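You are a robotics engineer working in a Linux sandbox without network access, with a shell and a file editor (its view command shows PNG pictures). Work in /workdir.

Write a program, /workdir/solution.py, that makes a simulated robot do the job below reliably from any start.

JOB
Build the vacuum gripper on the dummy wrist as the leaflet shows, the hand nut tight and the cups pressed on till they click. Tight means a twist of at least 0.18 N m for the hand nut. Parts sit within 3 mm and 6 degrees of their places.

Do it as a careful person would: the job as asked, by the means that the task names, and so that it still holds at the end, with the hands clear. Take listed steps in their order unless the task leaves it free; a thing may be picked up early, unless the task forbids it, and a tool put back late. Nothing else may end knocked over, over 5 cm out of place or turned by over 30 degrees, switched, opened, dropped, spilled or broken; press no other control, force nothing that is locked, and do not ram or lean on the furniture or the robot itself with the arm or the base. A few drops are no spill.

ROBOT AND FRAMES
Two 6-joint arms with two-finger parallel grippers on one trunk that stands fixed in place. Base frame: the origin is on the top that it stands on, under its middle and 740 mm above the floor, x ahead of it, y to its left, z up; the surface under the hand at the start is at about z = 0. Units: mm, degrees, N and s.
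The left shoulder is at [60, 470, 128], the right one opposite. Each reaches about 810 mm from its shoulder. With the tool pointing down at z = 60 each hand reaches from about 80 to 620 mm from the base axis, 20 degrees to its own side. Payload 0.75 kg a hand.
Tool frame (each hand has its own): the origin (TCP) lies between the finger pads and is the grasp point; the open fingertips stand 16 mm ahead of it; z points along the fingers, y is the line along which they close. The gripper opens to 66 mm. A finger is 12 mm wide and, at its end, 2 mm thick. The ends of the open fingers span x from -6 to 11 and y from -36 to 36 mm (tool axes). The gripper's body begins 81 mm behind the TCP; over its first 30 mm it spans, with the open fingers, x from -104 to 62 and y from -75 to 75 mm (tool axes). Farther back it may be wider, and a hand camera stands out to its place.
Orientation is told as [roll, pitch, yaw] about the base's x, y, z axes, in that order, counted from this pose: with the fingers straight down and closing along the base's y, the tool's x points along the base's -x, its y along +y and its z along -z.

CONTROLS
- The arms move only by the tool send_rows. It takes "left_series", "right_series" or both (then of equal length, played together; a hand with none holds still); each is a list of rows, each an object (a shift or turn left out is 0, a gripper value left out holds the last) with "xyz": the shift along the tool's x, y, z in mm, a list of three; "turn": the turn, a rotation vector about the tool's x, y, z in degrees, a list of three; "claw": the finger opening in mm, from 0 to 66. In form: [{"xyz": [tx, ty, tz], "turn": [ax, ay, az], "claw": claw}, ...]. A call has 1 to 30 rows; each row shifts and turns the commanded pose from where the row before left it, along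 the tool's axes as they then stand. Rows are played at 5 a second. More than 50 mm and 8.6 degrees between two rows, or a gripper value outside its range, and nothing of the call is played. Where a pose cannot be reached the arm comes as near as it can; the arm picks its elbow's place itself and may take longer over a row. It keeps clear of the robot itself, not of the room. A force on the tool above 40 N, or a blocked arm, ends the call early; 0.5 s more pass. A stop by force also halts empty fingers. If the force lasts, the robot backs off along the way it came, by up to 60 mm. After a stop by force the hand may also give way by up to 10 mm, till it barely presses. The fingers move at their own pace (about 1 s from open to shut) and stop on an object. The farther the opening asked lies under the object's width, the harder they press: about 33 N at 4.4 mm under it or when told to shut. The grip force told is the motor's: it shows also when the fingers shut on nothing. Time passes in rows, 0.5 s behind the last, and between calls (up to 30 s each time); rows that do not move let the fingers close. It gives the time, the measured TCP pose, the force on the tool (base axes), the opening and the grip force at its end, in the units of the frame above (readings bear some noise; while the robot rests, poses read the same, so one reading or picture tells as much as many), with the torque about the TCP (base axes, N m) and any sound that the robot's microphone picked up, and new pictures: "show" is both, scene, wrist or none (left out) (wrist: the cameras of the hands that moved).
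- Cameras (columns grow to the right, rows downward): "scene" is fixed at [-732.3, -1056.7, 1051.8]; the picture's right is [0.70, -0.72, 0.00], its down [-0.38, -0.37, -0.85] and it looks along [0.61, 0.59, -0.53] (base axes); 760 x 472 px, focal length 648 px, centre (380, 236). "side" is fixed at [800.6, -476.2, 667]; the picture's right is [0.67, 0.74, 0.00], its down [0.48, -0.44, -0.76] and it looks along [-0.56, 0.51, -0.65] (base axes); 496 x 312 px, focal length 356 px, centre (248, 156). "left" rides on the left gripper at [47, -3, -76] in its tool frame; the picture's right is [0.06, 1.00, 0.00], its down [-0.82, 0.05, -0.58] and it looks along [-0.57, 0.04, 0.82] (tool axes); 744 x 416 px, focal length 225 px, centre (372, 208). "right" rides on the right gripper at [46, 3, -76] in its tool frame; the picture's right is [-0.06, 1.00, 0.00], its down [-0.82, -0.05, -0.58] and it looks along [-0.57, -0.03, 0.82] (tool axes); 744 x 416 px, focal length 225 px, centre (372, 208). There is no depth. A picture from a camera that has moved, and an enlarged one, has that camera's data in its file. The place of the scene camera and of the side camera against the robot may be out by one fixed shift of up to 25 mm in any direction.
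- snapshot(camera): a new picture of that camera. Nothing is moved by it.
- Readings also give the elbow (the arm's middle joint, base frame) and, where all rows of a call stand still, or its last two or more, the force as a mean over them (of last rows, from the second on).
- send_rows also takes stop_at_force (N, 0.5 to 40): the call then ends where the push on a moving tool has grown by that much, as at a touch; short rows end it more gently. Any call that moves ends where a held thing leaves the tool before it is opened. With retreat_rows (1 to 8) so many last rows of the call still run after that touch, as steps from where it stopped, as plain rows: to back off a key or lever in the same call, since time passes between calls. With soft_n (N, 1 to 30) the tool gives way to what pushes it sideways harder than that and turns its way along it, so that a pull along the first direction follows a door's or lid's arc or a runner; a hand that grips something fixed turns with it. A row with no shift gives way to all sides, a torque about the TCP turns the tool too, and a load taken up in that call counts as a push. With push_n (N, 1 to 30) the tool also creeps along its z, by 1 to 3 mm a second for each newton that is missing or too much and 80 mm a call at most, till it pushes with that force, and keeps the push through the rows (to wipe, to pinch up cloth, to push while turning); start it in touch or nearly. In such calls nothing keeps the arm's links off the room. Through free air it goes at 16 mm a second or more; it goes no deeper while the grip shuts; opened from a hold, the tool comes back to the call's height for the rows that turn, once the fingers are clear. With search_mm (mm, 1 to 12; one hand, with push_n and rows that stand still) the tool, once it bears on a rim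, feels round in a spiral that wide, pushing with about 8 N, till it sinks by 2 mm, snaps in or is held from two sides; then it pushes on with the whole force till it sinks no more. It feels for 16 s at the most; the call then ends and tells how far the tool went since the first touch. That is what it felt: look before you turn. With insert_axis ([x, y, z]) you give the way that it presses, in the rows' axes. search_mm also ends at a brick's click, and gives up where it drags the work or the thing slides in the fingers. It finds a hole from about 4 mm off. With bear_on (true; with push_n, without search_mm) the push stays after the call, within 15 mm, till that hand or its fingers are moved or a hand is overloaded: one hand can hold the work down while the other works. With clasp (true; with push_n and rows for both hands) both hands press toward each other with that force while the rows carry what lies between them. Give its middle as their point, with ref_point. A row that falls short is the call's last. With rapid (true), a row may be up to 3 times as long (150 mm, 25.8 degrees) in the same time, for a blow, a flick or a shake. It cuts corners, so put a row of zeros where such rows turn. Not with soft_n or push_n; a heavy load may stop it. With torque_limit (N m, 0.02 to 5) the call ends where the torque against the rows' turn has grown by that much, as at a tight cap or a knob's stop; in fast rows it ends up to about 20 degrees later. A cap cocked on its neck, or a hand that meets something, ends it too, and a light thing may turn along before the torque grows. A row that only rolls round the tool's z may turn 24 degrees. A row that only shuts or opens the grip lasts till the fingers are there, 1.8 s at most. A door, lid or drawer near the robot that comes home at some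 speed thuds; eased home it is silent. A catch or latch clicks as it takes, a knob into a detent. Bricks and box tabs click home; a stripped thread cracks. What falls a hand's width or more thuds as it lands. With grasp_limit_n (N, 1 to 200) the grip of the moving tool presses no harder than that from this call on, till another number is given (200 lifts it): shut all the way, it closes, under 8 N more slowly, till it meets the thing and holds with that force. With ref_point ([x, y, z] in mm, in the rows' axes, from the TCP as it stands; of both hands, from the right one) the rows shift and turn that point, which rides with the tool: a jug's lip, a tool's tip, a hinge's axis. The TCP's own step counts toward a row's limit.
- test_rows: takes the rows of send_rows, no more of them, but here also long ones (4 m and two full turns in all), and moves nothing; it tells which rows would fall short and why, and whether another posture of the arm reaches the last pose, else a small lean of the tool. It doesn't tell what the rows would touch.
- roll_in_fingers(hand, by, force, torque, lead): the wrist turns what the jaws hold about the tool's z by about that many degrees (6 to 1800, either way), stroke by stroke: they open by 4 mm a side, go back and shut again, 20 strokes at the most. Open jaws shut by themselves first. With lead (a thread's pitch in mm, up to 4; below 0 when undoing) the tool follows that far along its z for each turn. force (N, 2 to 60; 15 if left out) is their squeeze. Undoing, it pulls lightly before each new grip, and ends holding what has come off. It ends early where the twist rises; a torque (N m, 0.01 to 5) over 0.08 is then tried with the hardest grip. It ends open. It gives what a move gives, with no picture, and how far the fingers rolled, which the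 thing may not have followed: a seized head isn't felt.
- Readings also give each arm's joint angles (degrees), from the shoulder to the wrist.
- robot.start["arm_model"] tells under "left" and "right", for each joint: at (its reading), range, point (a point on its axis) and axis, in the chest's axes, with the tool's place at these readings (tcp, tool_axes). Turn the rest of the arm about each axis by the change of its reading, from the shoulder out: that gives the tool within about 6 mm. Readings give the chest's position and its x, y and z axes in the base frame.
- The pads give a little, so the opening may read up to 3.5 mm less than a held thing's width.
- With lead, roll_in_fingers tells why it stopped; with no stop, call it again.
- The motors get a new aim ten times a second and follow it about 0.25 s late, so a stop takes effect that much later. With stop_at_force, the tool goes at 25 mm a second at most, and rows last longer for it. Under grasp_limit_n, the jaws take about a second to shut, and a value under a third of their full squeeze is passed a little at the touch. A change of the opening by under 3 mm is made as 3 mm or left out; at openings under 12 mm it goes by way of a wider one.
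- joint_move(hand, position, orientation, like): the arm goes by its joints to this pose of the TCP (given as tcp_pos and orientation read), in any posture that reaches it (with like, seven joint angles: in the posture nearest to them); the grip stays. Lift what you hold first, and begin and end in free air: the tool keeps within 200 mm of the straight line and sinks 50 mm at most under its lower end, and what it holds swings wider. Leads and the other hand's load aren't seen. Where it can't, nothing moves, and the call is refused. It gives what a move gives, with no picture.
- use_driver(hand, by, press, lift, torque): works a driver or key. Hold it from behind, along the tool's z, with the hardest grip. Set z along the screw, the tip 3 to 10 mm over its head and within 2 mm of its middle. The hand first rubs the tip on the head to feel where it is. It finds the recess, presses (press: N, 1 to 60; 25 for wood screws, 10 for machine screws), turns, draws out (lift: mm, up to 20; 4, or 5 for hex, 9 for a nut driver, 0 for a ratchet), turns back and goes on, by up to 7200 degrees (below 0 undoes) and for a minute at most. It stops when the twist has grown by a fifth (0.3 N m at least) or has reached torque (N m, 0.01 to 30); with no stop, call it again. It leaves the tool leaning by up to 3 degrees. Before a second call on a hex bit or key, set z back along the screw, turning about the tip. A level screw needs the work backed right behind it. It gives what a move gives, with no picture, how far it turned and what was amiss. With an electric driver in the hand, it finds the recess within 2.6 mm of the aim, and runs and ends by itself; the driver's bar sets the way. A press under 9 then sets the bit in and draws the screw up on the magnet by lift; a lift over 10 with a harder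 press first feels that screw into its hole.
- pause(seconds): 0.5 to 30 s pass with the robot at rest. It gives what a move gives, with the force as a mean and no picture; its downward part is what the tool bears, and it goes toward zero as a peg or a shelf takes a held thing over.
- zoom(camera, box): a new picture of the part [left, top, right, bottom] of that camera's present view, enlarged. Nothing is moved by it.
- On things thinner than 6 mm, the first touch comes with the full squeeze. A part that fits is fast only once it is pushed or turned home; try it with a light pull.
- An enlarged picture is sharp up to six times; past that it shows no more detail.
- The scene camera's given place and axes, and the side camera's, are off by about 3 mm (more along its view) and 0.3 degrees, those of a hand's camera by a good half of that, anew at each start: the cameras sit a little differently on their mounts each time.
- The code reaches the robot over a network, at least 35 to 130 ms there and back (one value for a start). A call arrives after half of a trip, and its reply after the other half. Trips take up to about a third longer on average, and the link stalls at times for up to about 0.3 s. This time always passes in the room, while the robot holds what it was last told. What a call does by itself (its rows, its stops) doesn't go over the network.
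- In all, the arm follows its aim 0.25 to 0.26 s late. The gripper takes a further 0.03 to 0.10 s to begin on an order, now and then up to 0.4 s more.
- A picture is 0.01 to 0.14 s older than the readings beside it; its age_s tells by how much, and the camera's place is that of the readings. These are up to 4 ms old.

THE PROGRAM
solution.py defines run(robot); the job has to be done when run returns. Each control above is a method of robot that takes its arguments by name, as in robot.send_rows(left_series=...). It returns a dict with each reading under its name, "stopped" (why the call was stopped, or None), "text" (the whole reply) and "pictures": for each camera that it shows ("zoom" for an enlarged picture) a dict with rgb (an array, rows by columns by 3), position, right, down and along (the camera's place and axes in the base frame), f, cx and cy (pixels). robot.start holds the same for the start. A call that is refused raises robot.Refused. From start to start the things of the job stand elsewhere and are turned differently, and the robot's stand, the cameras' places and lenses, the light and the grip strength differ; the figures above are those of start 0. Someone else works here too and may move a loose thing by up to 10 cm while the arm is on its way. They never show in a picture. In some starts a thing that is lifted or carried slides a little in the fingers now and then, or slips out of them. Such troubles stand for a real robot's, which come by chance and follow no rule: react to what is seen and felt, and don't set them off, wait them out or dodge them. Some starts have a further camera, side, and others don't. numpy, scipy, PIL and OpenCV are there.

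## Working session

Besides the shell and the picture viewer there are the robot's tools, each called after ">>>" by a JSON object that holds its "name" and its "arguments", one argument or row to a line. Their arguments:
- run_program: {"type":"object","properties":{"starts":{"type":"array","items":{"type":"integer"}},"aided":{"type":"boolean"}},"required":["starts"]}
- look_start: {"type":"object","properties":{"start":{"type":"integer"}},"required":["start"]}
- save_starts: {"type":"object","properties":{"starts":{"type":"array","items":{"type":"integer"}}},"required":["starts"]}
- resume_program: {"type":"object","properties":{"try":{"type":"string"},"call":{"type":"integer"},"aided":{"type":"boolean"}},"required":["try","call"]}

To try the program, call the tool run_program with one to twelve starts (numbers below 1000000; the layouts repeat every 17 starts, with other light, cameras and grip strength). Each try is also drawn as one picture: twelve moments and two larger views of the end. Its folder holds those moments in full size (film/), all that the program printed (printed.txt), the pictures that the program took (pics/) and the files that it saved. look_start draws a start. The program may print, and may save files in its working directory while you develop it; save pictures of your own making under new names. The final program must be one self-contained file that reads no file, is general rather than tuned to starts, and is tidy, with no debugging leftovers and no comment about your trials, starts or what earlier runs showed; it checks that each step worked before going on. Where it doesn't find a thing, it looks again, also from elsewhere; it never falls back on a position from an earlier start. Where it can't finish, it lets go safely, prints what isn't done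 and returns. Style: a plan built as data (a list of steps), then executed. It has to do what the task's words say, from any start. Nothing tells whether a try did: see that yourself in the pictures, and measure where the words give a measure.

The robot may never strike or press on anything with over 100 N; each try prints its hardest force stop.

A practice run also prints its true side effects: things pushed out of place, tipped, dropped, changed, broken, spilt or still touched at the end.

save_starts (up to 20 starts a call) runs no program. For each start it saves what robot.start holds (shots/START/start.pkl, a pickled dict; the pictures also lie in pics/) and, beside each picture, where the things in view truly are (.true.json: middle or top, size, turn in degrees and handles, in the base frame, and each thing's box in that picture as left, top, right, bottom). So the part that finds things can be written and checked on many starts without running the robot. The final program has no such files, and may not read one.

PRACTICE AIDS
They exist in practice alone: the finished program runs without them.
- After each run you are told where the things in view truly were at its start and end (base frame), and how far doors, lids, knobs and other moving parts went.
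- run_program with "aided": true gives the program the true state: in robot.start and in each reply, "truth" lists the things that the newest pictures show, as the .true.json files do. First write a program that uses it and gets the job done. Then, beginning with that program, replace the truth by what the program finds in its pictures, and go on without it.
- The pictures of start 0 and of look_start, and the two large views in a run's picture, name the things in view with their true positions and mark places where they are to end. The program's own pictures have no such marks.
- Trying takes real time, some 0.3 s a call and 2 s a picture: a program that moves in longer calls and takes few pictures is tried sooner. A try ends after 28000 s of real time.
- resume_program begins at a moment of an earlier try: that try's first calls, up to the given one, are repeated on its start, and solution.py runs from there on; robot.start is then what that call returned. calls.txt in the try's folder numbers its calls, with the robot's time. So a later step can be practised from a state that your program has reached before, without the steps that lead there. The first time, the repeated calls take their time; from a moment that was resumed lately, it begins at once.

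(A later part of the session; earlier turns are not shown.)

View /workdir/pics/scene_0.png

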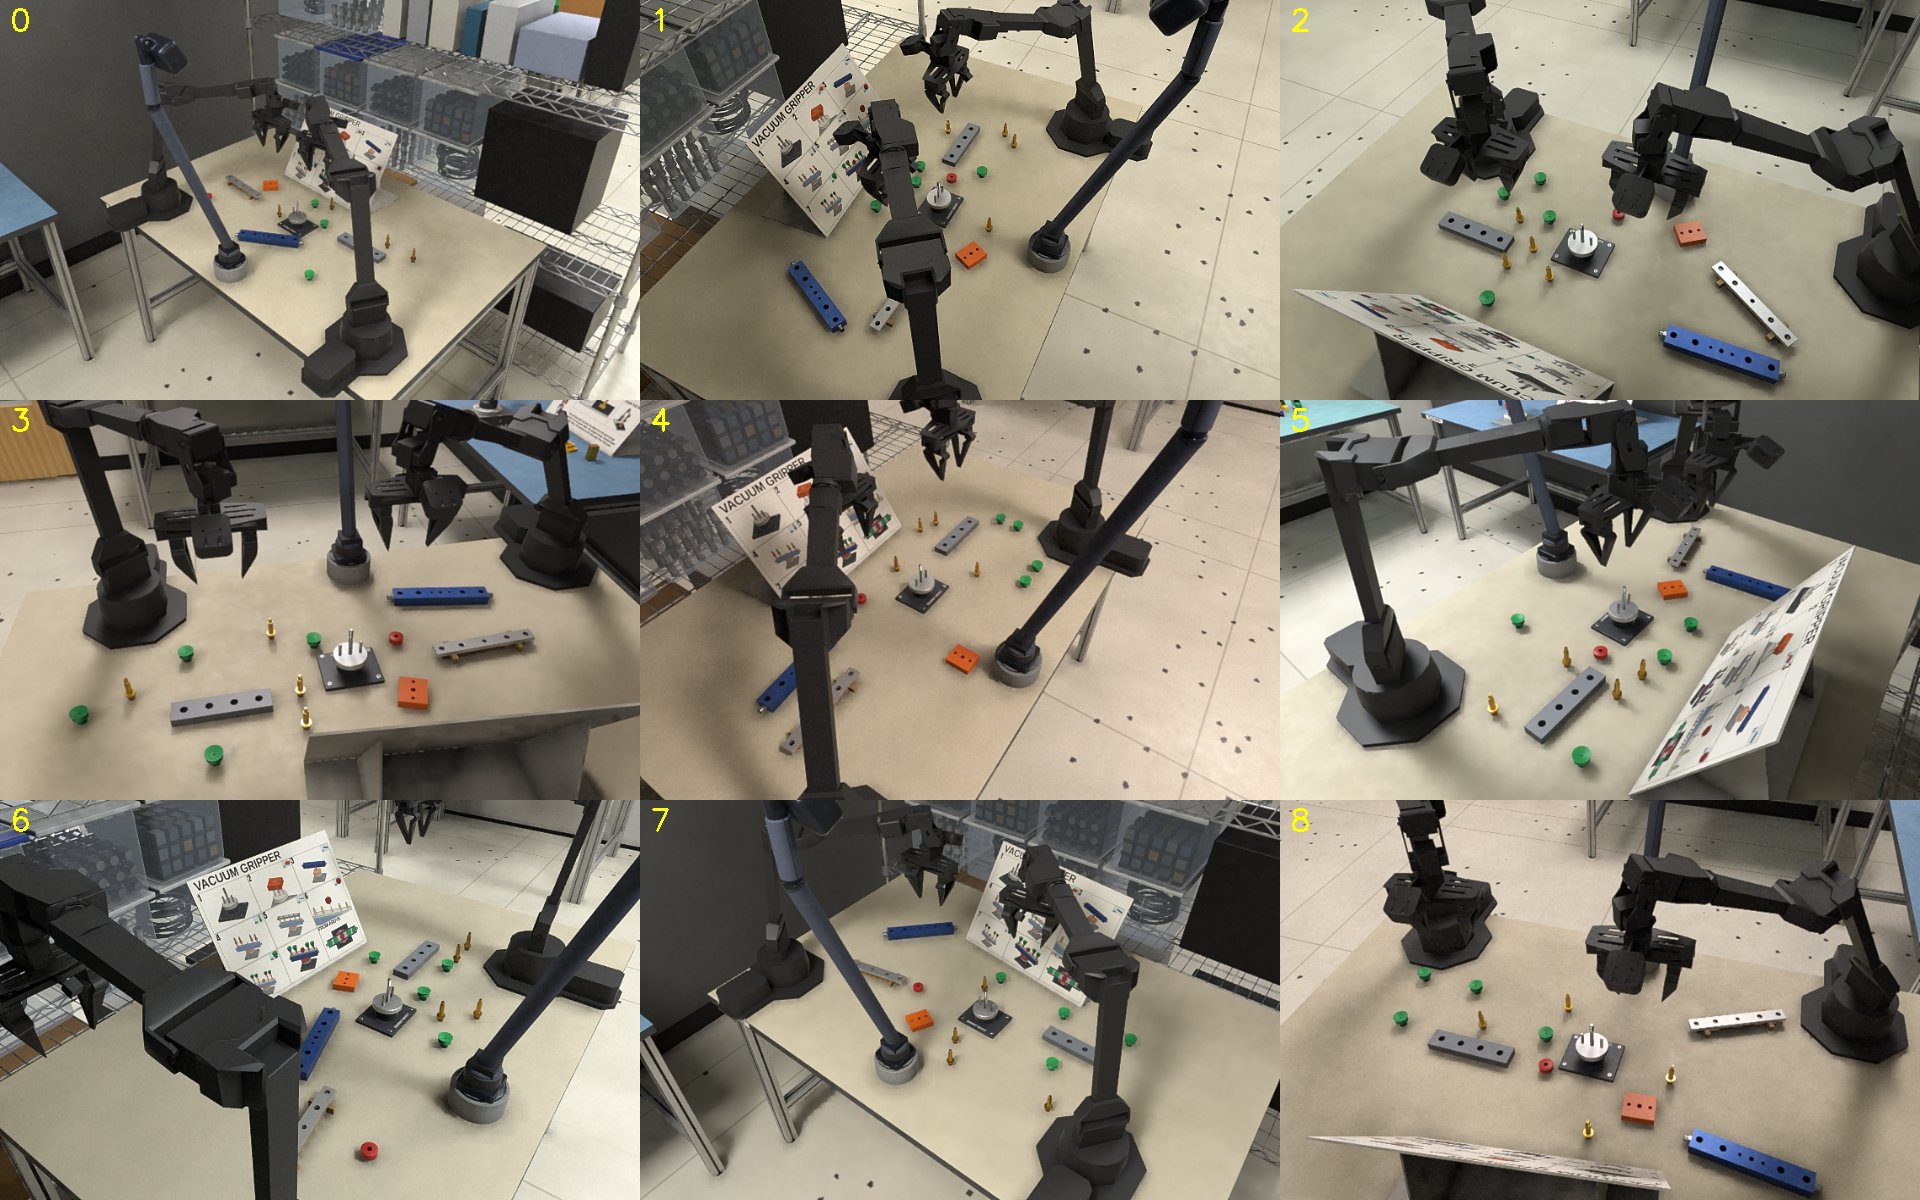

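View /workdir/pics/scene_9.png

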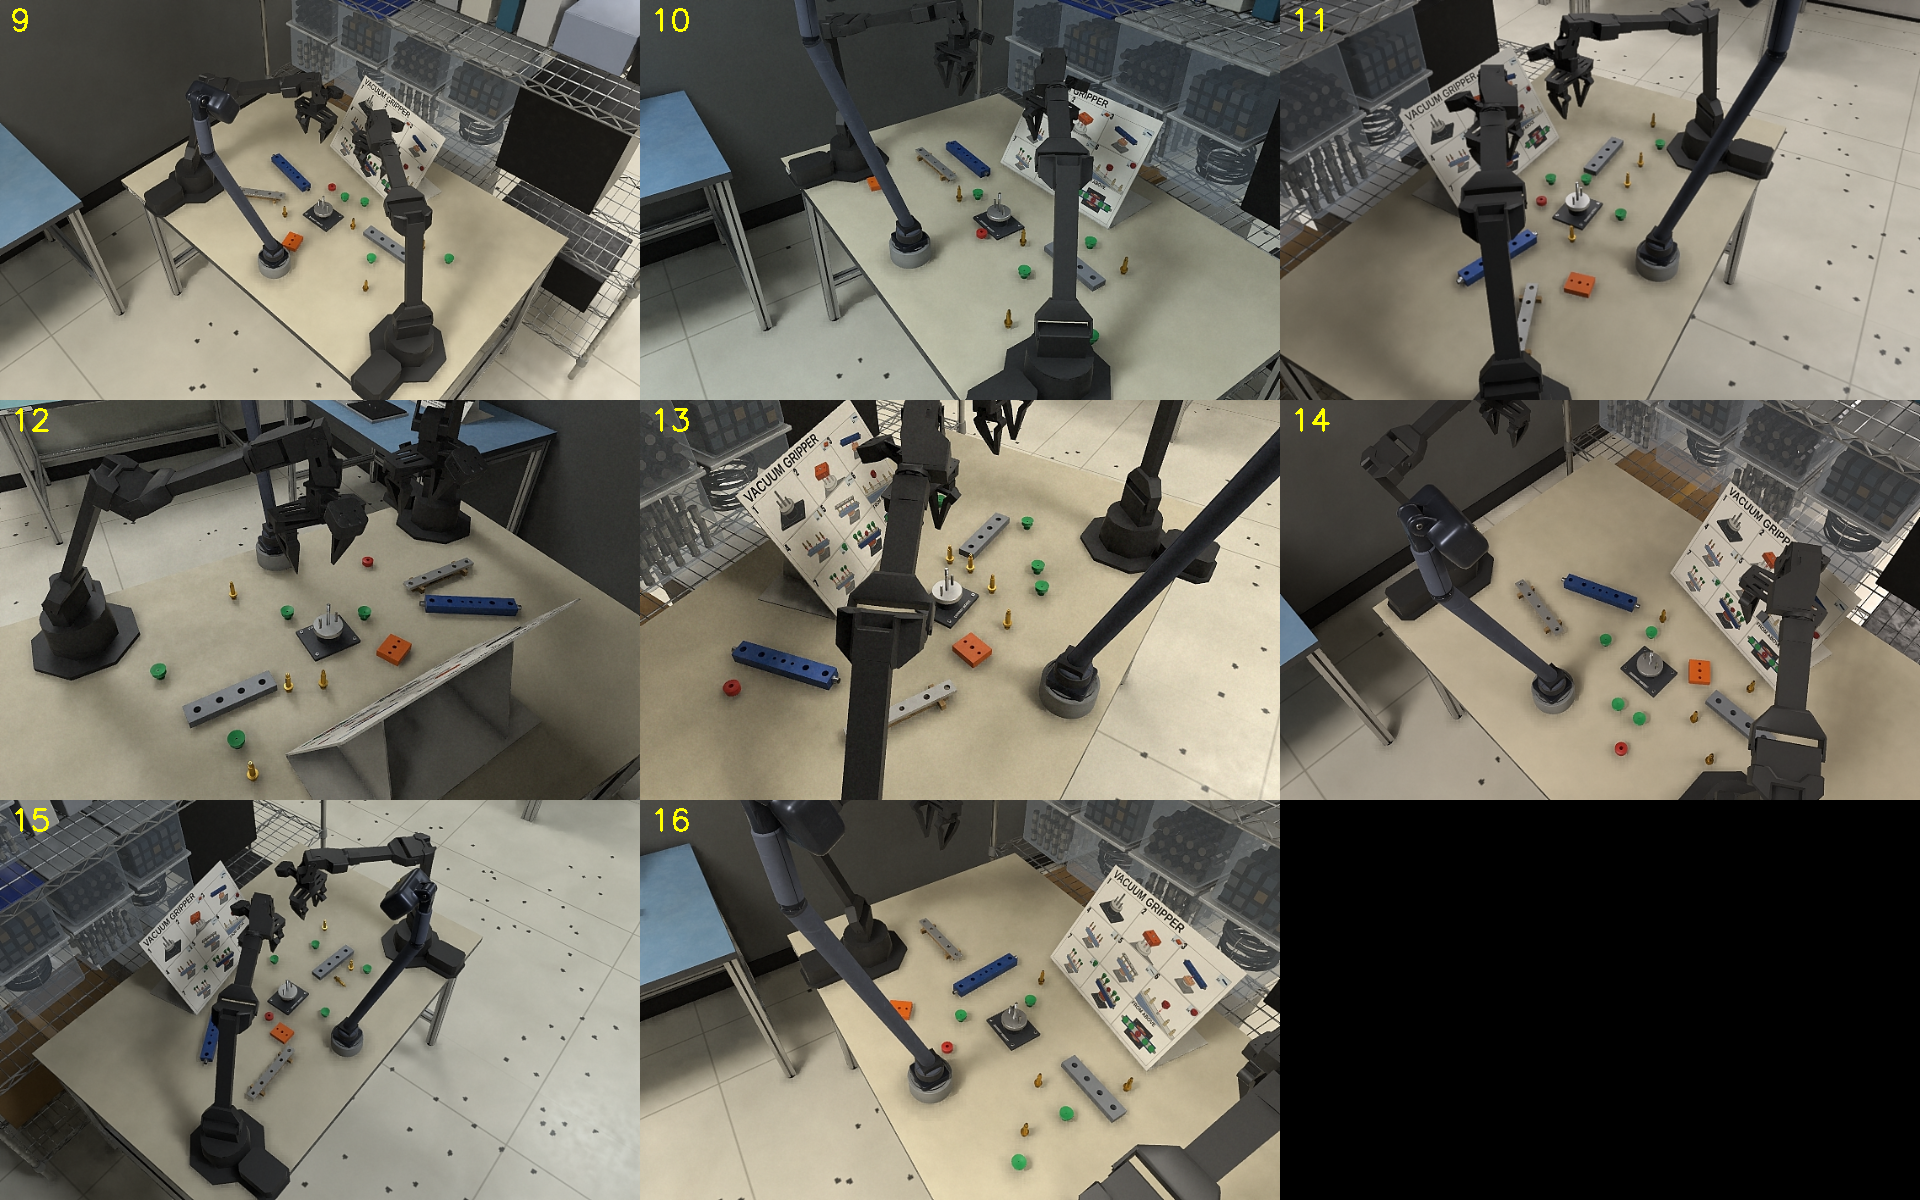

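```bash
cd /workdir; python3 -c "
import json,glob
for i in range(17):
    seen=set(); L=[]
    for f in glob.glob(f'shots/{i}/pics/*.true.json'):
        for t in json.load(open(f))['things']:
            k=(t['name'],tuple(t['centre']))
            if k not in seen: seen.add(k); L.append(t)
    L.sort(key=lambda t:t['name'])
    print(i, '; '.join(f\"{t['name'].split()[-1]} {t['centre'][0]:.0f},{t['centre'][1]:.0f}\"+(f\"/{t['yaw']:.0f}\" if t['name'] not in ('cup stem','suction cup','hand nut') else '') for t in L))
    print('     ', {t['name'].split()[-1]:tuple(int(x) for x in t['size']) for t in L})
"
```

```text
0 strip 328,343/-94; stem 300,116; stem 419,-260; stem 460,18; stem 419,-360; nut 201,388; leaflet 600,106/-92; holder 355,-205/-90; rest 328,343/-94; cup 430,71; cup 140,-189; cup 362,-39; cup 433,-138; manifold 181,36/-58; adapter 412,288/140
      {'strip': (200, 26, 8), 'stem': (18, 18, 51), 'nut': (28, 28, 18), 'leaflet': (420, 193, 265), 'holder': (170, 40, 17), 'rest': (170, 50, 14), 'cup': (30, 30, 24), 'manifold': (224, 36, 22), 'adapter': (58, 50, 16)}
1 strip 260,257/-93; stem 159,-8; stem 219,-317; stem 416,-288; stem 260,-348; nut 319,-119; leaflet 619,-11/-86; holder 355,-255/-90; rest 260,257/-93; cup 253,-172; cup 446,59; cup 395,-61; cup 414,-117; manifold 430,340/-25; adapter 164,85/65
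      {'strip': (200, 26, 8), 'stem': (18, 18, 51), 'nut': (28, 28, 18), 'leaflet': (420, 193, 265), 'holder': (170, 40, 17), 'rest': (170, 50, 14), 'cup': (30, 30, 24), 'manifold': (224, 36, 22), 'adapter': (58, 50, 16)}
2 strip 235,229/-122; stem 351,-248; stem 341,-153; stem 236,-284; stem 293,-218; nut 135,-89; leaflet 575,-163/-90; holder 305,-355/-90; rest 235,229/-122; cup 190,-353; cup 115,-299; cup 435,-238; cup 210,-224; manifold 356,200/94; adapter 121,72/-54
      {'strip': (200, 26, 8), 'stem': (18, 18, 51), 'nut': (28, 28, 18), 'leaflet': (420, 193, 265), 'holder': (170, 40, 17), 'rest': (170, 50, 14), 'cup': (30, 30, 24), 'manifold': (224, 36, 22), 'adapter': (58, 50, 16)}
3 strip 302,194/-88; stem 297,-461; stem 191,-202; stem 420,-171; stem 349,-169; nut 251,36; leaflet 597,15/-95; holder 355,-305/-90; rest 302,194/-88; cup 229,-123; cup 218,-365; cup 456,-321; cup 332,-538; manifold 141,168/80; adapter 387,24/160
      {'strip': (200, 26, 8), 'stem': (18, 18, 51), 'nut': (28, 28, 18), 'leaflet': (420, 193, 265), 'holder': (170, 40, 17), 'rest': (170, 50, 14), 'cup': (30, 30, 24), 'manifold': (224, 36, 22), 'adapter': (58, 50, 16)}
4 strip 271,303/-85; stem 224,-199; stem 459,-267; stem 439,-318; stem 411,-101; nut 414,36; leaflet 605,-41/-88; holder 355,-305/-90; rest 271,303/-85; cup 104,-305; cup 103,-236; cup 286,-431; cup 228,-430; manifold 383,265/95; adapter 109,48/179
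      {'strip': (200, 26, 8), 'stem': (18, 18, 51), 'nut': (28, 28, 18), 'leaflet': (420, 193, 265), 'holder': (170, 40, 17), 'rest': (170, 50, 14), 'cup': (30, 30, 24), 'manifold': (224, 36, 22), 'adapter': (58, 50, 16)}
5 strip 215,268/-78; stem 364,-239; stem 373,-173; stem 217,-397; stem 242,-236; nut 278,-177; leaflet 564,-157/-86; holder 305,-305/-90; rest 215,268/-78; cup 378,1; cup 396,-374; cup 85,-214; cup 384,-113; manifold 415,215/-173; adapter 281,91/-130
      {'strip': (200, 26, 8), 'stem': (18, 18, 51), 'nut': (28, 28, 18), 'leaflet': (420, 193, 265), 'holder': (170, 40, 17), 'rest': (170, 50, 14), 'cup': (30, 30, 24), 'manifold': (224, 36, 22), 'adapter': (58, 50, 16)}
6 strip 203,238/-80; stem 95,-229; stem 155,-176; stem 229,-483; stem 226,-411; nut 94,210; leaflet 572,-163/-96; holder 305,-355/-90; rest 203,238/-80; cup 391,-292; cup 228,-363; cup 113,-107; cup 221,-226; manifold 322,44/-74; adapter 393,-172/-69
      {'strip': (200, 26, 8), 'stem': (18, 18, 51), 'nut': (28, 28, 18), 'leaflet': (420, 193, 265), 'holder': (170, 40, 17), 'rest': (170, 50, 14), 'cup': (30, 30, 24), 'manifold': (224, 36, 22), 'adapter': (58, 50, 16)}
7 strip 208,279/-79; stem 342,-5; stem 147,-58; stem 113,-340; stem 85,-91; nut 235,137; leaflet 561,-50/-97; holder 305,-305/-90; rest 208,279/-79; cup 399,-20; cup 382,-226; cup 399,-398; cup 219,-287; manifold 434,298/-44; adapter 145,56/-27
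      {'strip': (200, 26, 8), 'stem': (18, 18, 51), 'nut': (28, 28, 18), 'leaflet': (420, 193, 265), 'holder': (170, 40, 17), 'rest': (170, 50, 14), 'cup': (30, 30, 24), 'manifold': (224, 36, 22), 'adapter': (58, 50, 16)}
8 strip 139,240/-65; stem 318,137; stem 295,-259; stem 469,24; stem 199,-106; nut 356,-96; leaflet 622,-37/-82; holder 355,-255/-90; rest 139,240/-65; cup 202,-318; cup 331,-425; cup 198,-448; cup 286,-123; manifold 442,294/-97; adapter 393,96/96
      {'strip': (200, 26, 8), 'stem': (18, 18, 51), 'nut': (28, 28, 18), 'leaflet': (420, 193, 265), 'holder': (170, 40, 17), 'rest': (170, 50, 14), 'cup': (30, 30, 24), 'manifold': (224, 36, 22), 'adapter': (58, 50, 16)}
9 strip 164,263/-56; stem 283,-78; stem 368,-298; stem 166,124; stem 125,-264; nut 369,95; leaflet 580,29/-103; holder 305,-205/-90; rest 164,263/-56; cup 220,-208; cup 361,27; cup 391,-37; cup 386,-386; manifold 323,257/-100; adapter 102,24/-162
      {'strip': (200, 26, 8), 'stem': (18, 18, 51), 'nut': (28, 28, 18), 'leaflet': (420, 193, 265), 'holder': (170, 40, 17), 'rest': (170, 50, 14), 'cup': (30, 30, 24), 'manifold': (224, 36, 22), 'adapter': (58, 50, 16)}
10 strip 258,307/-89; stem 224,123; stem 254,-124; stem 389,-336; stem 62,-315; nut 186,-40; leaflet 554,17/-85; holder 305,-255/-90; rest 258,307/-89; cup 275,104; cup 389,-224; cup 185,-215; cup 179,-441; manifold 361,285/-91; adapter 72,321/-12
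      {'strip': (200, 26, 8), 'stem': (18, 18, 51), 'nut': (28, 28, 18), 'leaflet': (420, 193, 265), 'holder': (170, 40, 17), 'rest': (170, 50, 14), 'cup': (30, 30, 24), 'manifold': (224, 36, 22), 'adapter': (58, 50, 16)}
11 strip 174,288/-66; stem 187,-220; stem 195,-319; stem 214,28; stem 247,-517; nut 354,-50; leaflet 576,-119/-93; holder 305,-305/-90; rest 174,288/-66; cup 146,-99; cup 378,-134; cup 292,-178; cup 182,-424; manifold 335,162/-108; adapter 126,141/12
      {'strip': (200, 26, 8), 'stem': (18, 18, 51), 'nut': (28, 28, 18), 'leaflet': (420, 193, 265), 'holder': (170, 40, 17), 'rest': (170, 50, 14), 'cup': (30, 30, 24), 'manifold': (224, 36, 22), 'adapter': (58, 50, 16)}
12 strip 265,315/-90; stem 387,-152; stem 513,-276; stem 90,-151; stem 411,-90; nut 136,193; leaflet 584,2/-86; holder 355,-255/-90; rest 265,315/-90; cup 208,-68; cup 292,80; cup 446,-278; cup 236,-357; manifold 382,307/58; adapter 404,80/115
      {'strip': (200, 26, 8), 'stem': (18, 18, 51), 'nut': (28, 28, 18), 'leaflet': (420, 193, 265), 'holder': (170, 40, 17), 'rest': (170, 50, 14), 'cup': (30, 30, 24), 'manifold': (224, 36, 22), 'adapter': (58, 50, 16)}
13 strip 219,194/-117; stem 245,-151; stem 374,-182; stem 319,-181; stem 168,-81; nut 502,320; leaflet 609,-89/-75; holder 355,-305/-90; rest 219,194/-117; cup 523,-356; cup 193,-262; cup 289,-395; cup 155,-207; manifold 463,232/14; adapter 193,11/166
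      {'strip': (200, 26, 8), 'stem': (18, 18, 51), 'nut': (28, 28, 18), 'leaflet': (420, 193, 265), 'holder': (170, 40, 17), 'rest': (170, 50, 14), 'cup': (30, 30, 24), 'manifold': (224, 36, 22), 'adapter': (58, 50, 16)}
14 strip 136,206/-100; stem 339,-47; stem 335,-326; stem 130,-363; stem 182,-278; nut 13,-207; leaflet 518,-188/-103; holder 255,-355/-90; rest 136,206/-100; cup 187,11; cup 285,-56; cup 91,-190; cup 83,-131; manifold 285,127/111; adapter 287,-211/-141
      {'strip': (200, 26, 8), 'stem': (18, 18, 51), 'nut': (28, 28, 18), 'leaflet': (420, 193, 265), 'holder': (170, 40, 17), 'rest': (170, 50, 14), 'cup': (30, 30, 24), 'manifold': (224, 36, 22), 'adapter': (58, 50, 16)}
15 strip 111,227/-87; stem 349,-337; stem 164,-246; stem 401,13; stem 159,-178; nut 251,79; leaflet 572,26/-80; holder 229,-231/-96; rest 111,227/-87; cup 391,-108; cup 114,-272; cup 117,-42; cup 322,-250; manifold 350,232/-57; adapter 179,100/-179
      {'strip': (200, 26, 8), 'stem': (18, 18, 51), 'nut': (28, 28, 18), 'leaflet': (420, 193, 265), 'holder': (170, 40, 17), 'rest': (170, 50, 14), 'cup': (30, 30, 24), 'manifold': (224, 36, 22), 'adapter': (58, 50, 16)}
16 strip 259,402/-87; stem 370,-247; stem 109,-210; stem 410,113; stem 205,-133; nut 80,60; holder 305,-205/-90; rest 259,402/-87; cup 338,69; cup 157,122; cup 208,-226; cup 58,-257; manifold 296,213/-175; adapter 37,228/142
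      {'strip': (200, 26, 8), 'stem': (18, 18, 51), 'nut': (28, 28, 18), 'holder': (170, 40, 17), 'rest': (170, 50, 14), 'cup': (30, 30, 24), 'manifold': (224, 36, 22), 'adapter': (58, 50, 16)}
```

```bash
cd /workdir; python3 -c "
import json,glob
for i in range(17):
    for f in glob.glob(f'shots/{i}/pics/*.true.json'):
        for t in json.load(open(f))['things']:
            if t['tilt']!=0 or set(t)-{'name','centre','size','yaw','tilt','foot_top_z','box'} or (t['name']=='cup stem' and t['centre'][2]!=26): print(i,t)
"
cat > solution.py <<'E'
import numpy as np, pickle
def run(robot):
    s=robot.start
    print(s['text'])
    print([a for a in dir(robot) if not a.startswith('_')])
    r=robot.zoom(camera='scene',box=[490,60,740,330])
    print(r['text'])
    p=r['pictures']['zoom']; print({k:(v if k!='rgb' else v.shape) for k,v in p.items()})
    r=robot.zoom(camera='scene',box=[500,80,620,200])
    r=robot.zoom(camera='scene',box=[400,220,500,320])
    r=robot.joint_move(hand='left',position=[330,100,230],orientation=[0,-20,0])
    print(r['text'])
    r=robot.snapshot(camera='left')
    print(r['text'])
    r=robot.zoom(camera='left',box=[0,0,372,208])
    p=r['pictures']['zoom']; print({k:(v if k!='rgb' else v.shape) for k,v in p.items()})
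E
```

```text
15 {'name': 'cup stem', 'centre': [159.0, -178.0, 7.0], 'size': [18.0, 18.0, 51.0], 'yaw': -66.0, 'tilt': 99, 'foot_top_z': [-8.0, 22.0], 'box': [186, 176, 193, 190]}
15 {'name': 'cup stem', 'centre': [159.0, -178.0, 7.0], 'size': [18.0, 18.0, 51.0], 'yaw': -66.0, 'tilt': 99, 'foot_top_z': [-8.0, 22.0], 'box': [396, 207, 411, 221]}
15 {'name': 'cup stem', 'centre': [159.0, -178.0, 7.0], 'size': [18.0, 18.0, 51.0], 'yaw': -66.0, 'tilt': 99, 'foot_top_z': [-8.0, 22.0]}
15 {'name': 'cup stem', 'centre': [159.0, -178.0, 7.0], 'size': [18.0, 18.0, 51.0], 'yaw': -66.0, 'tilt': 99, 'foot_top_z': [-8.0, 22.0]}
```

>>> {"name": "run_program", "arguments": {
  "starts": [16],
  "aided": true
}}

```text
start 16: the program ran to its end; ended at 2 s after 6 calls; force stops 0; side effects: none; picture: runs/002_start16/film.png
truly, at the start (base frame, mm): wrist adapter middle [37.0, 228.0, 8.0], turned 142.0 degrees; vacuum manifold middle [296.0, 213.0, 11.0], turned -175.0 degrees; cup stem middle [370.0, -247.0, 26.0], turned -175.0 degrees; cup stem middle [109.0, -210.0, 26.0], turned 32.0 degrees; cup stem middle [410.0, 113.0, 26.0], turned -102.0 degrees; cup stem middle [205.0, -133.0, 26.0], turned -133.0 degrees; clamp strip middle [259.0, 402.0, 18.0], turned -87.0 degrees; hand nut middle [80.0, 60.0, 9.0], turned 46.0 degrees; suction cup middle [338.0, 69.0, 12.0], turned -171.0 degrees; suction cup middle [157.0, 122.0, 12.0], turned 150.0 degrees; suction cup middle [208.0, -226.0, 12.0], turned 175.0 degrees; suction cup middle [58.0, -257.0, 12.0], turned -50.0 degrees; strip rest middle [259.0, 402.0, 7.0], turned -87.0 degrees; stem holder middle [305.0, -205.0, 9.0], turned -90.0 degrees
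truly, at the end (base frame, mm): wrist adapter middle [37.0, 228.0, 8.0], turned 142.0 degrees; vacuum manifold middle [296.0, 213.0, 11.0], turned -175.0 degrees; cup stem middle [370.0, -247.0, 26.0], turned -175.0 degrees; cup stem middle [109.0, -210.0, 26.0], turned 32.0 degrees; cup stem middle [410.0, 113.0, 26.0], turned -102.0 degrees; cup stem middle [205.0, -133.0, 26.0], turned -133.0 degrees; clamp strip middle [259.0, 402.0, 18.0], turned -87.0 degrees; hand nut middle [80.0, 60.0, 9.0], turned 46.0 degrees; suction cup middle [338.0, 69.0, 12.0], turned -171.0 degrees; suction cup middle [157.0, 122.0, 12.0], turned 150.0 degrees; suction cup middle [208.0, -226.0, 12.0], turned 175.0 degrees; suction cup middle [58.0, -257.0, 12.0], turned -50.0 degrees; leaflet middle [565.0, -42.0, 133.0], turned -97.0 degrees; strip rest middle [259.0, 402.0, 7.0], turned -87.0 degrees; stem holder middle [305.0, -205.0, 9.0], turned -90.0 degrees
time: 0.0
left_tcp_pos: [232.3, 347.3, 377.4]
left_orientation: [0.2, 0.5, -0.1]
left_contact_force: [0.1, 0.6, -0.5]
left_ft_torque: [-0.01, -0.01, 0.03]
left_finger_gap: 66.1
left_finger_force: 0.1
left_joint angles: [35.3, -20.2, 0.0, 80.9, 0.2, 120.0, 35.2]
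left_elbow: [21.1, 498.0, 430.1]
right_tcp_pos: [300.8, -469.8, 325.2]
right_orientation: [0.0, 0.6, 0.2]
right_contact_force: [0.2, 0.0, 0.5]
right_ft_torque: [-0.01, 0.02, 0.0]
right_finger_gap: 66.1
right_finger_force: 0.1
right_joint angles: [0.1, -19.1, 0.0, 90.9, 0.0, 108.9, -0.2]
right_elbow: [18.0, -470.1, 431.2]
chest position: [-0.0, -0.1, 128.0]
chest axes: [[1.0, 0.0, 0.0], [0.0, 1.0, 0.0], [0.0, 0.0, 1.0]]
['Refused', 'start']
1.75 times; it has an f, cx and cy of its own
{'position': array([-228.5, -502. ,  918.5]), 'right': array([ 0.8466, -0.5322,  0.    ]), 'down': array([-0.4025, -0.6403, -0.6542]), 'along': array([ 0.3482,  0.5539, -0.7563]), 'f': 938.1, 'cx': 95.7, 'cy': 307.7, 'age_s': 0.028, 'rgb': (472, 760, 3)}
time: 1.8
left_tcp_pos: [327.7, 102.5, 222.9]
left_orientation: [1.2, -19.0, -0.5]
left_contact_force: [-1.5, 3.7, -2.0]
left_ft_torque: [0.06, 0.11, 0.01]
left_finger_gap: 66.1
left_finger_force: 0.1
left_joint angles: [61.4, 12.5, 0.0, 76.8, -17.3, 82.7, 62.1]
left_elbow: [119.0, 362.0, 408.1]
right_tcp_pos: [300.8, -469.8, 325.2]
right_orientation: [0.0, 0.6, 0.2]
right_contact_force: [-0.7, -0.2, -0.6]
right_ft_torque: [-0.02, 0.02, -0.06]
right_finger_gap: 66.1
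right_finger_force: 0.0
right_joint angles: [0.1, -19.1, 0.0, 90.9, 0.0, 108.9, -0.2]
right_elbow: [18.0, -470.1, 431.2]
chest position: [-0.0, -0.1, 128.0]
chest axes: [[1.0, 0.0, 0.0], [0.0, 1.0, 0.0], [0.0, 0.0, 1.0]]
taken
{'position': array([259.1,  99.1, 280. ]), 'right': array([-0.055 ,  0.9985,  0.0017]), 'down': array([0.5829, 0.0307, 0.812 ]), 'along': array([ 0.8107,  0.0457, -0.5837]), 'f': 450.4, 'cx': 744.0, 'cy': 416.0, 'age_s': 0.02, 'rgb': (416, 744, 3)}
```

```bash
cd /workdir; ls -R runs | head -50; cat runs/002_start16/calls.txt
```

```text
runs:
002_start16

runs/002_start16:
calls.txt
film
film.png
pics
printed.txt
solution.py

runs/002_start16/film:
00_0s.png
01_0s.png
02_0s.png
03_0s.png
04_0s.png
05_0s.png
06_2s.png
07_2s.png
08_2s.png
09_2s.png
10_2s.png
11_2s.png

runs/002_start16/pics:
000_left.json
000_left.png
000_right.json
000_right.png
000_scene.json
000_scene.png
000_side.json
000_side.png
001_zoom.json
001_zoom.png
002_zoom.json
002_zoom.png
003_zoom.json
003_zoom.png
005_left.json
005_left.png
006_zoom.json
006_zoom.png
1 0.1 s zoom
2 0.1 s zoom
3 0.2 s zoom
4 1.8 s joint_move
5 1.8 s snapshot
6 1.9 s zoom
```

View /workdir/runs/002_start16/film.png

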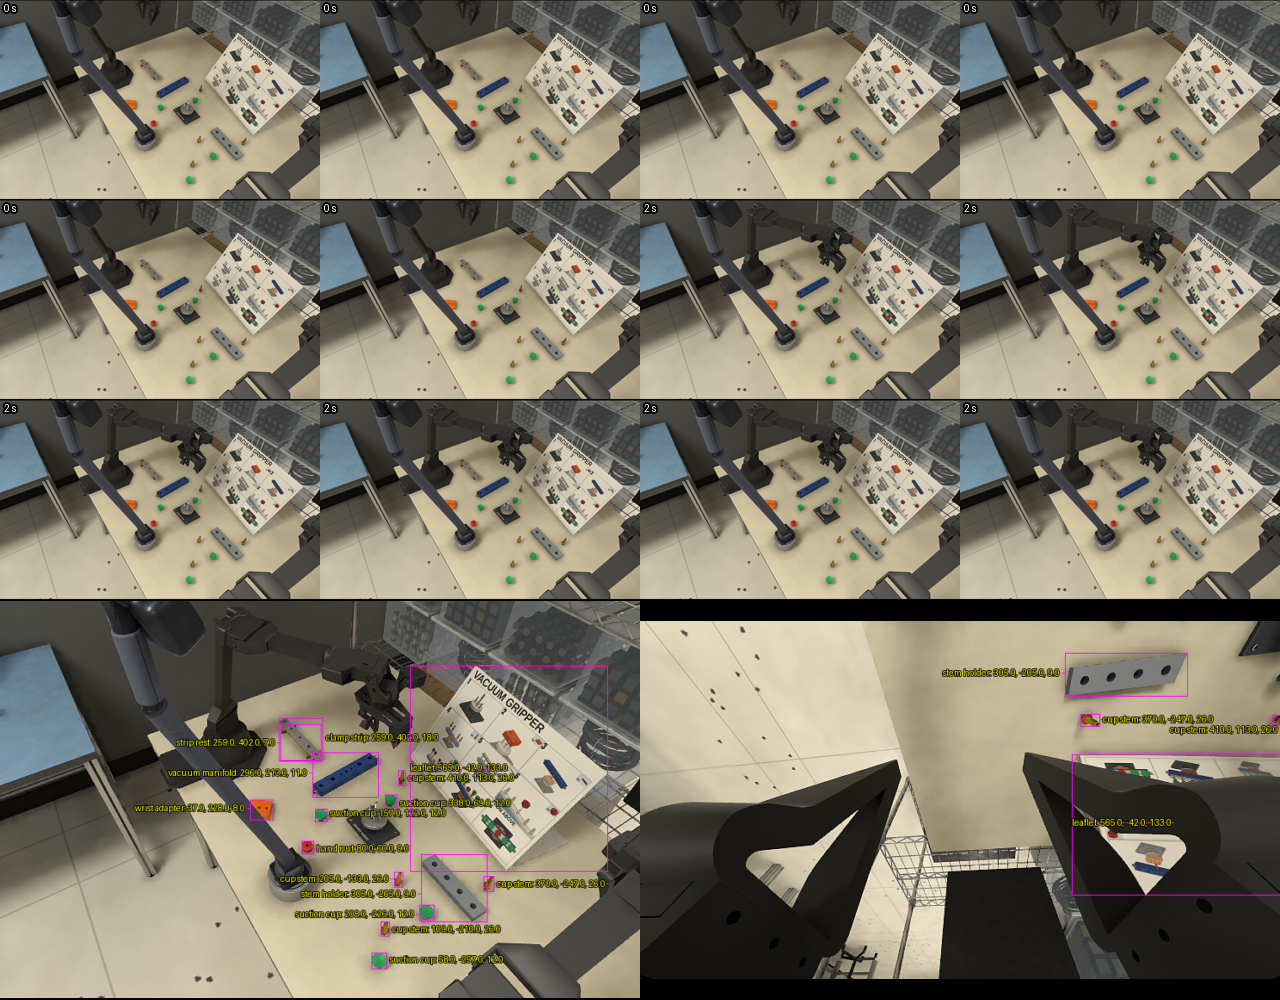

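```bash
cd /workdir; cat > solution.py <<'E'
import numpy as np, pickle, cv2
def run(robot):
    r=robot.joint_move(hand='left',position=[330,200,330],orientation=[0,0,0])
    # tile scene at 6x
    W,H=760,472
    tiles=[]
    for j in range(4):
        row=[]
        for i in range(2):
            l=480+i*126.67; t=70+j*78.67
            r=robot.zoom(camera='scene',box=[l,t,l+126.67,t+78.67])
            p=r['pictures']['zoom']; print(p['f'],p['cx'],p['cy'],p['rgb'].shape, r['text'])
            row.append(p['rgb'])
        tiles.append(np.hstack(row))
    cv2.imwrite('leaf_scene.png',np.vstack(tiles)[:,:,::-1])
    r=robot.joint_move(hand='left',position=[400,-30,200],orientation=[0,-35,0])
    r=robot.snapshot(camera='left')
    tiles=[]
    for j in range(3):
        row=[]
        for i in range(2):
            l=124+i*248; t=j*138.6
            r=robot.zoom(camera='left',box=[l,t,l+248,t+138.6])
            p=r['pictures']['zoom']; print(p['f'],p['cx'],p['cy'],p['rgb'].shape, r['text'])
            row.append(p['rgb'])
        tiles.append(np.hstack(row))
    cv2.imwrite('leaf_hand.png',np.vstack(tiles)[::-1,::-1,::-1])
E
```

```text
(no output)
```

>>> {"name": "run_program", "arguments": {
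  "starts": [16]
}}

```text
start 16: the program ran to its end; ended at 4 s after 17 calls; force stops 0; side effects: none; picture: runs/003_start16/film.png
truly, at the start (base frame, mm): wrist adapter middle [37.0, 228.0, 8.0], turned 142.0 degrees; vacuum manifold middle [296.0, 213.0, 11.0], turned -175.0 degrees; cup stem middle [370.0, -247.0, 26.0], turned -175.0 degrees; cup stem middle [109.0, -210.0, 26.0], turned 32.0 degrees; cup stem middle [410.0, 113.0, 26.0], turned -102.0 degrees; cup stem middle [205.0, -133.0, 26.0], turned -133.0 degrees; clamp strip middle [259.0, 402.0, 18.0], turned -87.0 degrees; hand nut middle [80.0, 60.0, 9.0], turned 46.0 degrees; suction cup middle [338.0, 69.0, 12.0], turned -171.0 degrees; suction cup middle [157.0, 122.0, 12.0], turned 150.0 degrees; suction cup middle [208.0, -226.0, 12.0], turned 175.0 degrees; suction cup middle [58.0, -257.0, 12.0], turned -50.0 degrees; strip rest middle [259.0, 402.0, 7.0], turned -87.0 degrees; stem holder middle [305.0, -205.0, 9.0], turned -90.0 degrees
truly, at the end (base frame, mm): wrist adapter middle [37.0, 228.0, 8.0], turned 142.0 degrees; vacuum manifold middle [296.0, 213.0, 11.0], turned -175.0 degrees; cup stem middle [370.0, -247.0, 26.0], turned -175.0 degrees; cup stem middle [109.0, -210.0, 26.0], turned 32.0 degrees; cup stem middle [410.0, 113.0, 26.0], turned -102.0 degrees; cup stem middle [205.0, -133.0, 26.0], turned -133.0 degrees; clamp strip middle [259.0, 402.0, 18.0], turned -87.0 degrees; hand nut middle [80.0, 60.0, 9.0], turned 46.0 degrees; suction cup middle [338.0, 69.0, 12.0], turned -171.0 degrees; suction cup middle [157.0, 122.0, 12.0], turned 150.0 degrees; suction cup middle [208.0, -226.0, 12.0], turned 175.0 degrees; suction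 cup middle [58.0, -257.0, 12.0], turned -50.0 degrees; leaflet middle [565.0, -42.0, 133.0], turned -97.0 degrees; stem holder middle [305.0, -205.0, 9.0], turned -90.0 degrees
3218.4 -599.7 995.6 (472, 760, 3) 6.00 times; it has an f, cx and cy of its own
3218.4 -1359.3 995.6 (472, 760, 3) 6.00 times; it has an f, cx and cy of its own
3218.9 -599.8 523.9 (472, 760, 3) 6.00 times; it has an f, cx and cy of its own
3221.5 -1360.9 524.2 (472, 760, 3) 6.00 times; it has an f, cx and cy of its own
3218.4 -599.7 52.2 (472, 760, 3) 6.00 times; it has an f, cx and cy of its own
3218.4 -1359.3 52.2 (472, 760, 3) 6.00 times; it has an f, cx and cy of its own
3218.4 -599.7 -419.8 (472, 760, 3) 6.00 times; it has an f, cx and cy of its own
3218.4 -1359.3 -419.8 (472, 760, 3) 6.00 times; it has an f, cx and cy of its own
675.6 744.0 624.0 (416, 744, 3) 3.00 times; it has an f, cx and cy of its own
675.6 0.0 624.0 (416, 744, 3) 3.00 times; it has an f, cx and cy of its own
675.6 744.0 208.3 (416, 744, 3) 3.00 times; it has an f, cx and cy of its own
675.6 0.0 208.3 (416, 744, 3) 3.00 times; it has an f, cx and cy of its own
675.6 744.0 -207.5 (416, 744, 3) 3.00 times; it has an f, cx and cy of its own
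675.6 0.0 -207.5 (416, 744, 3) 3.00 times; it has an f, cx and cy of its own
```

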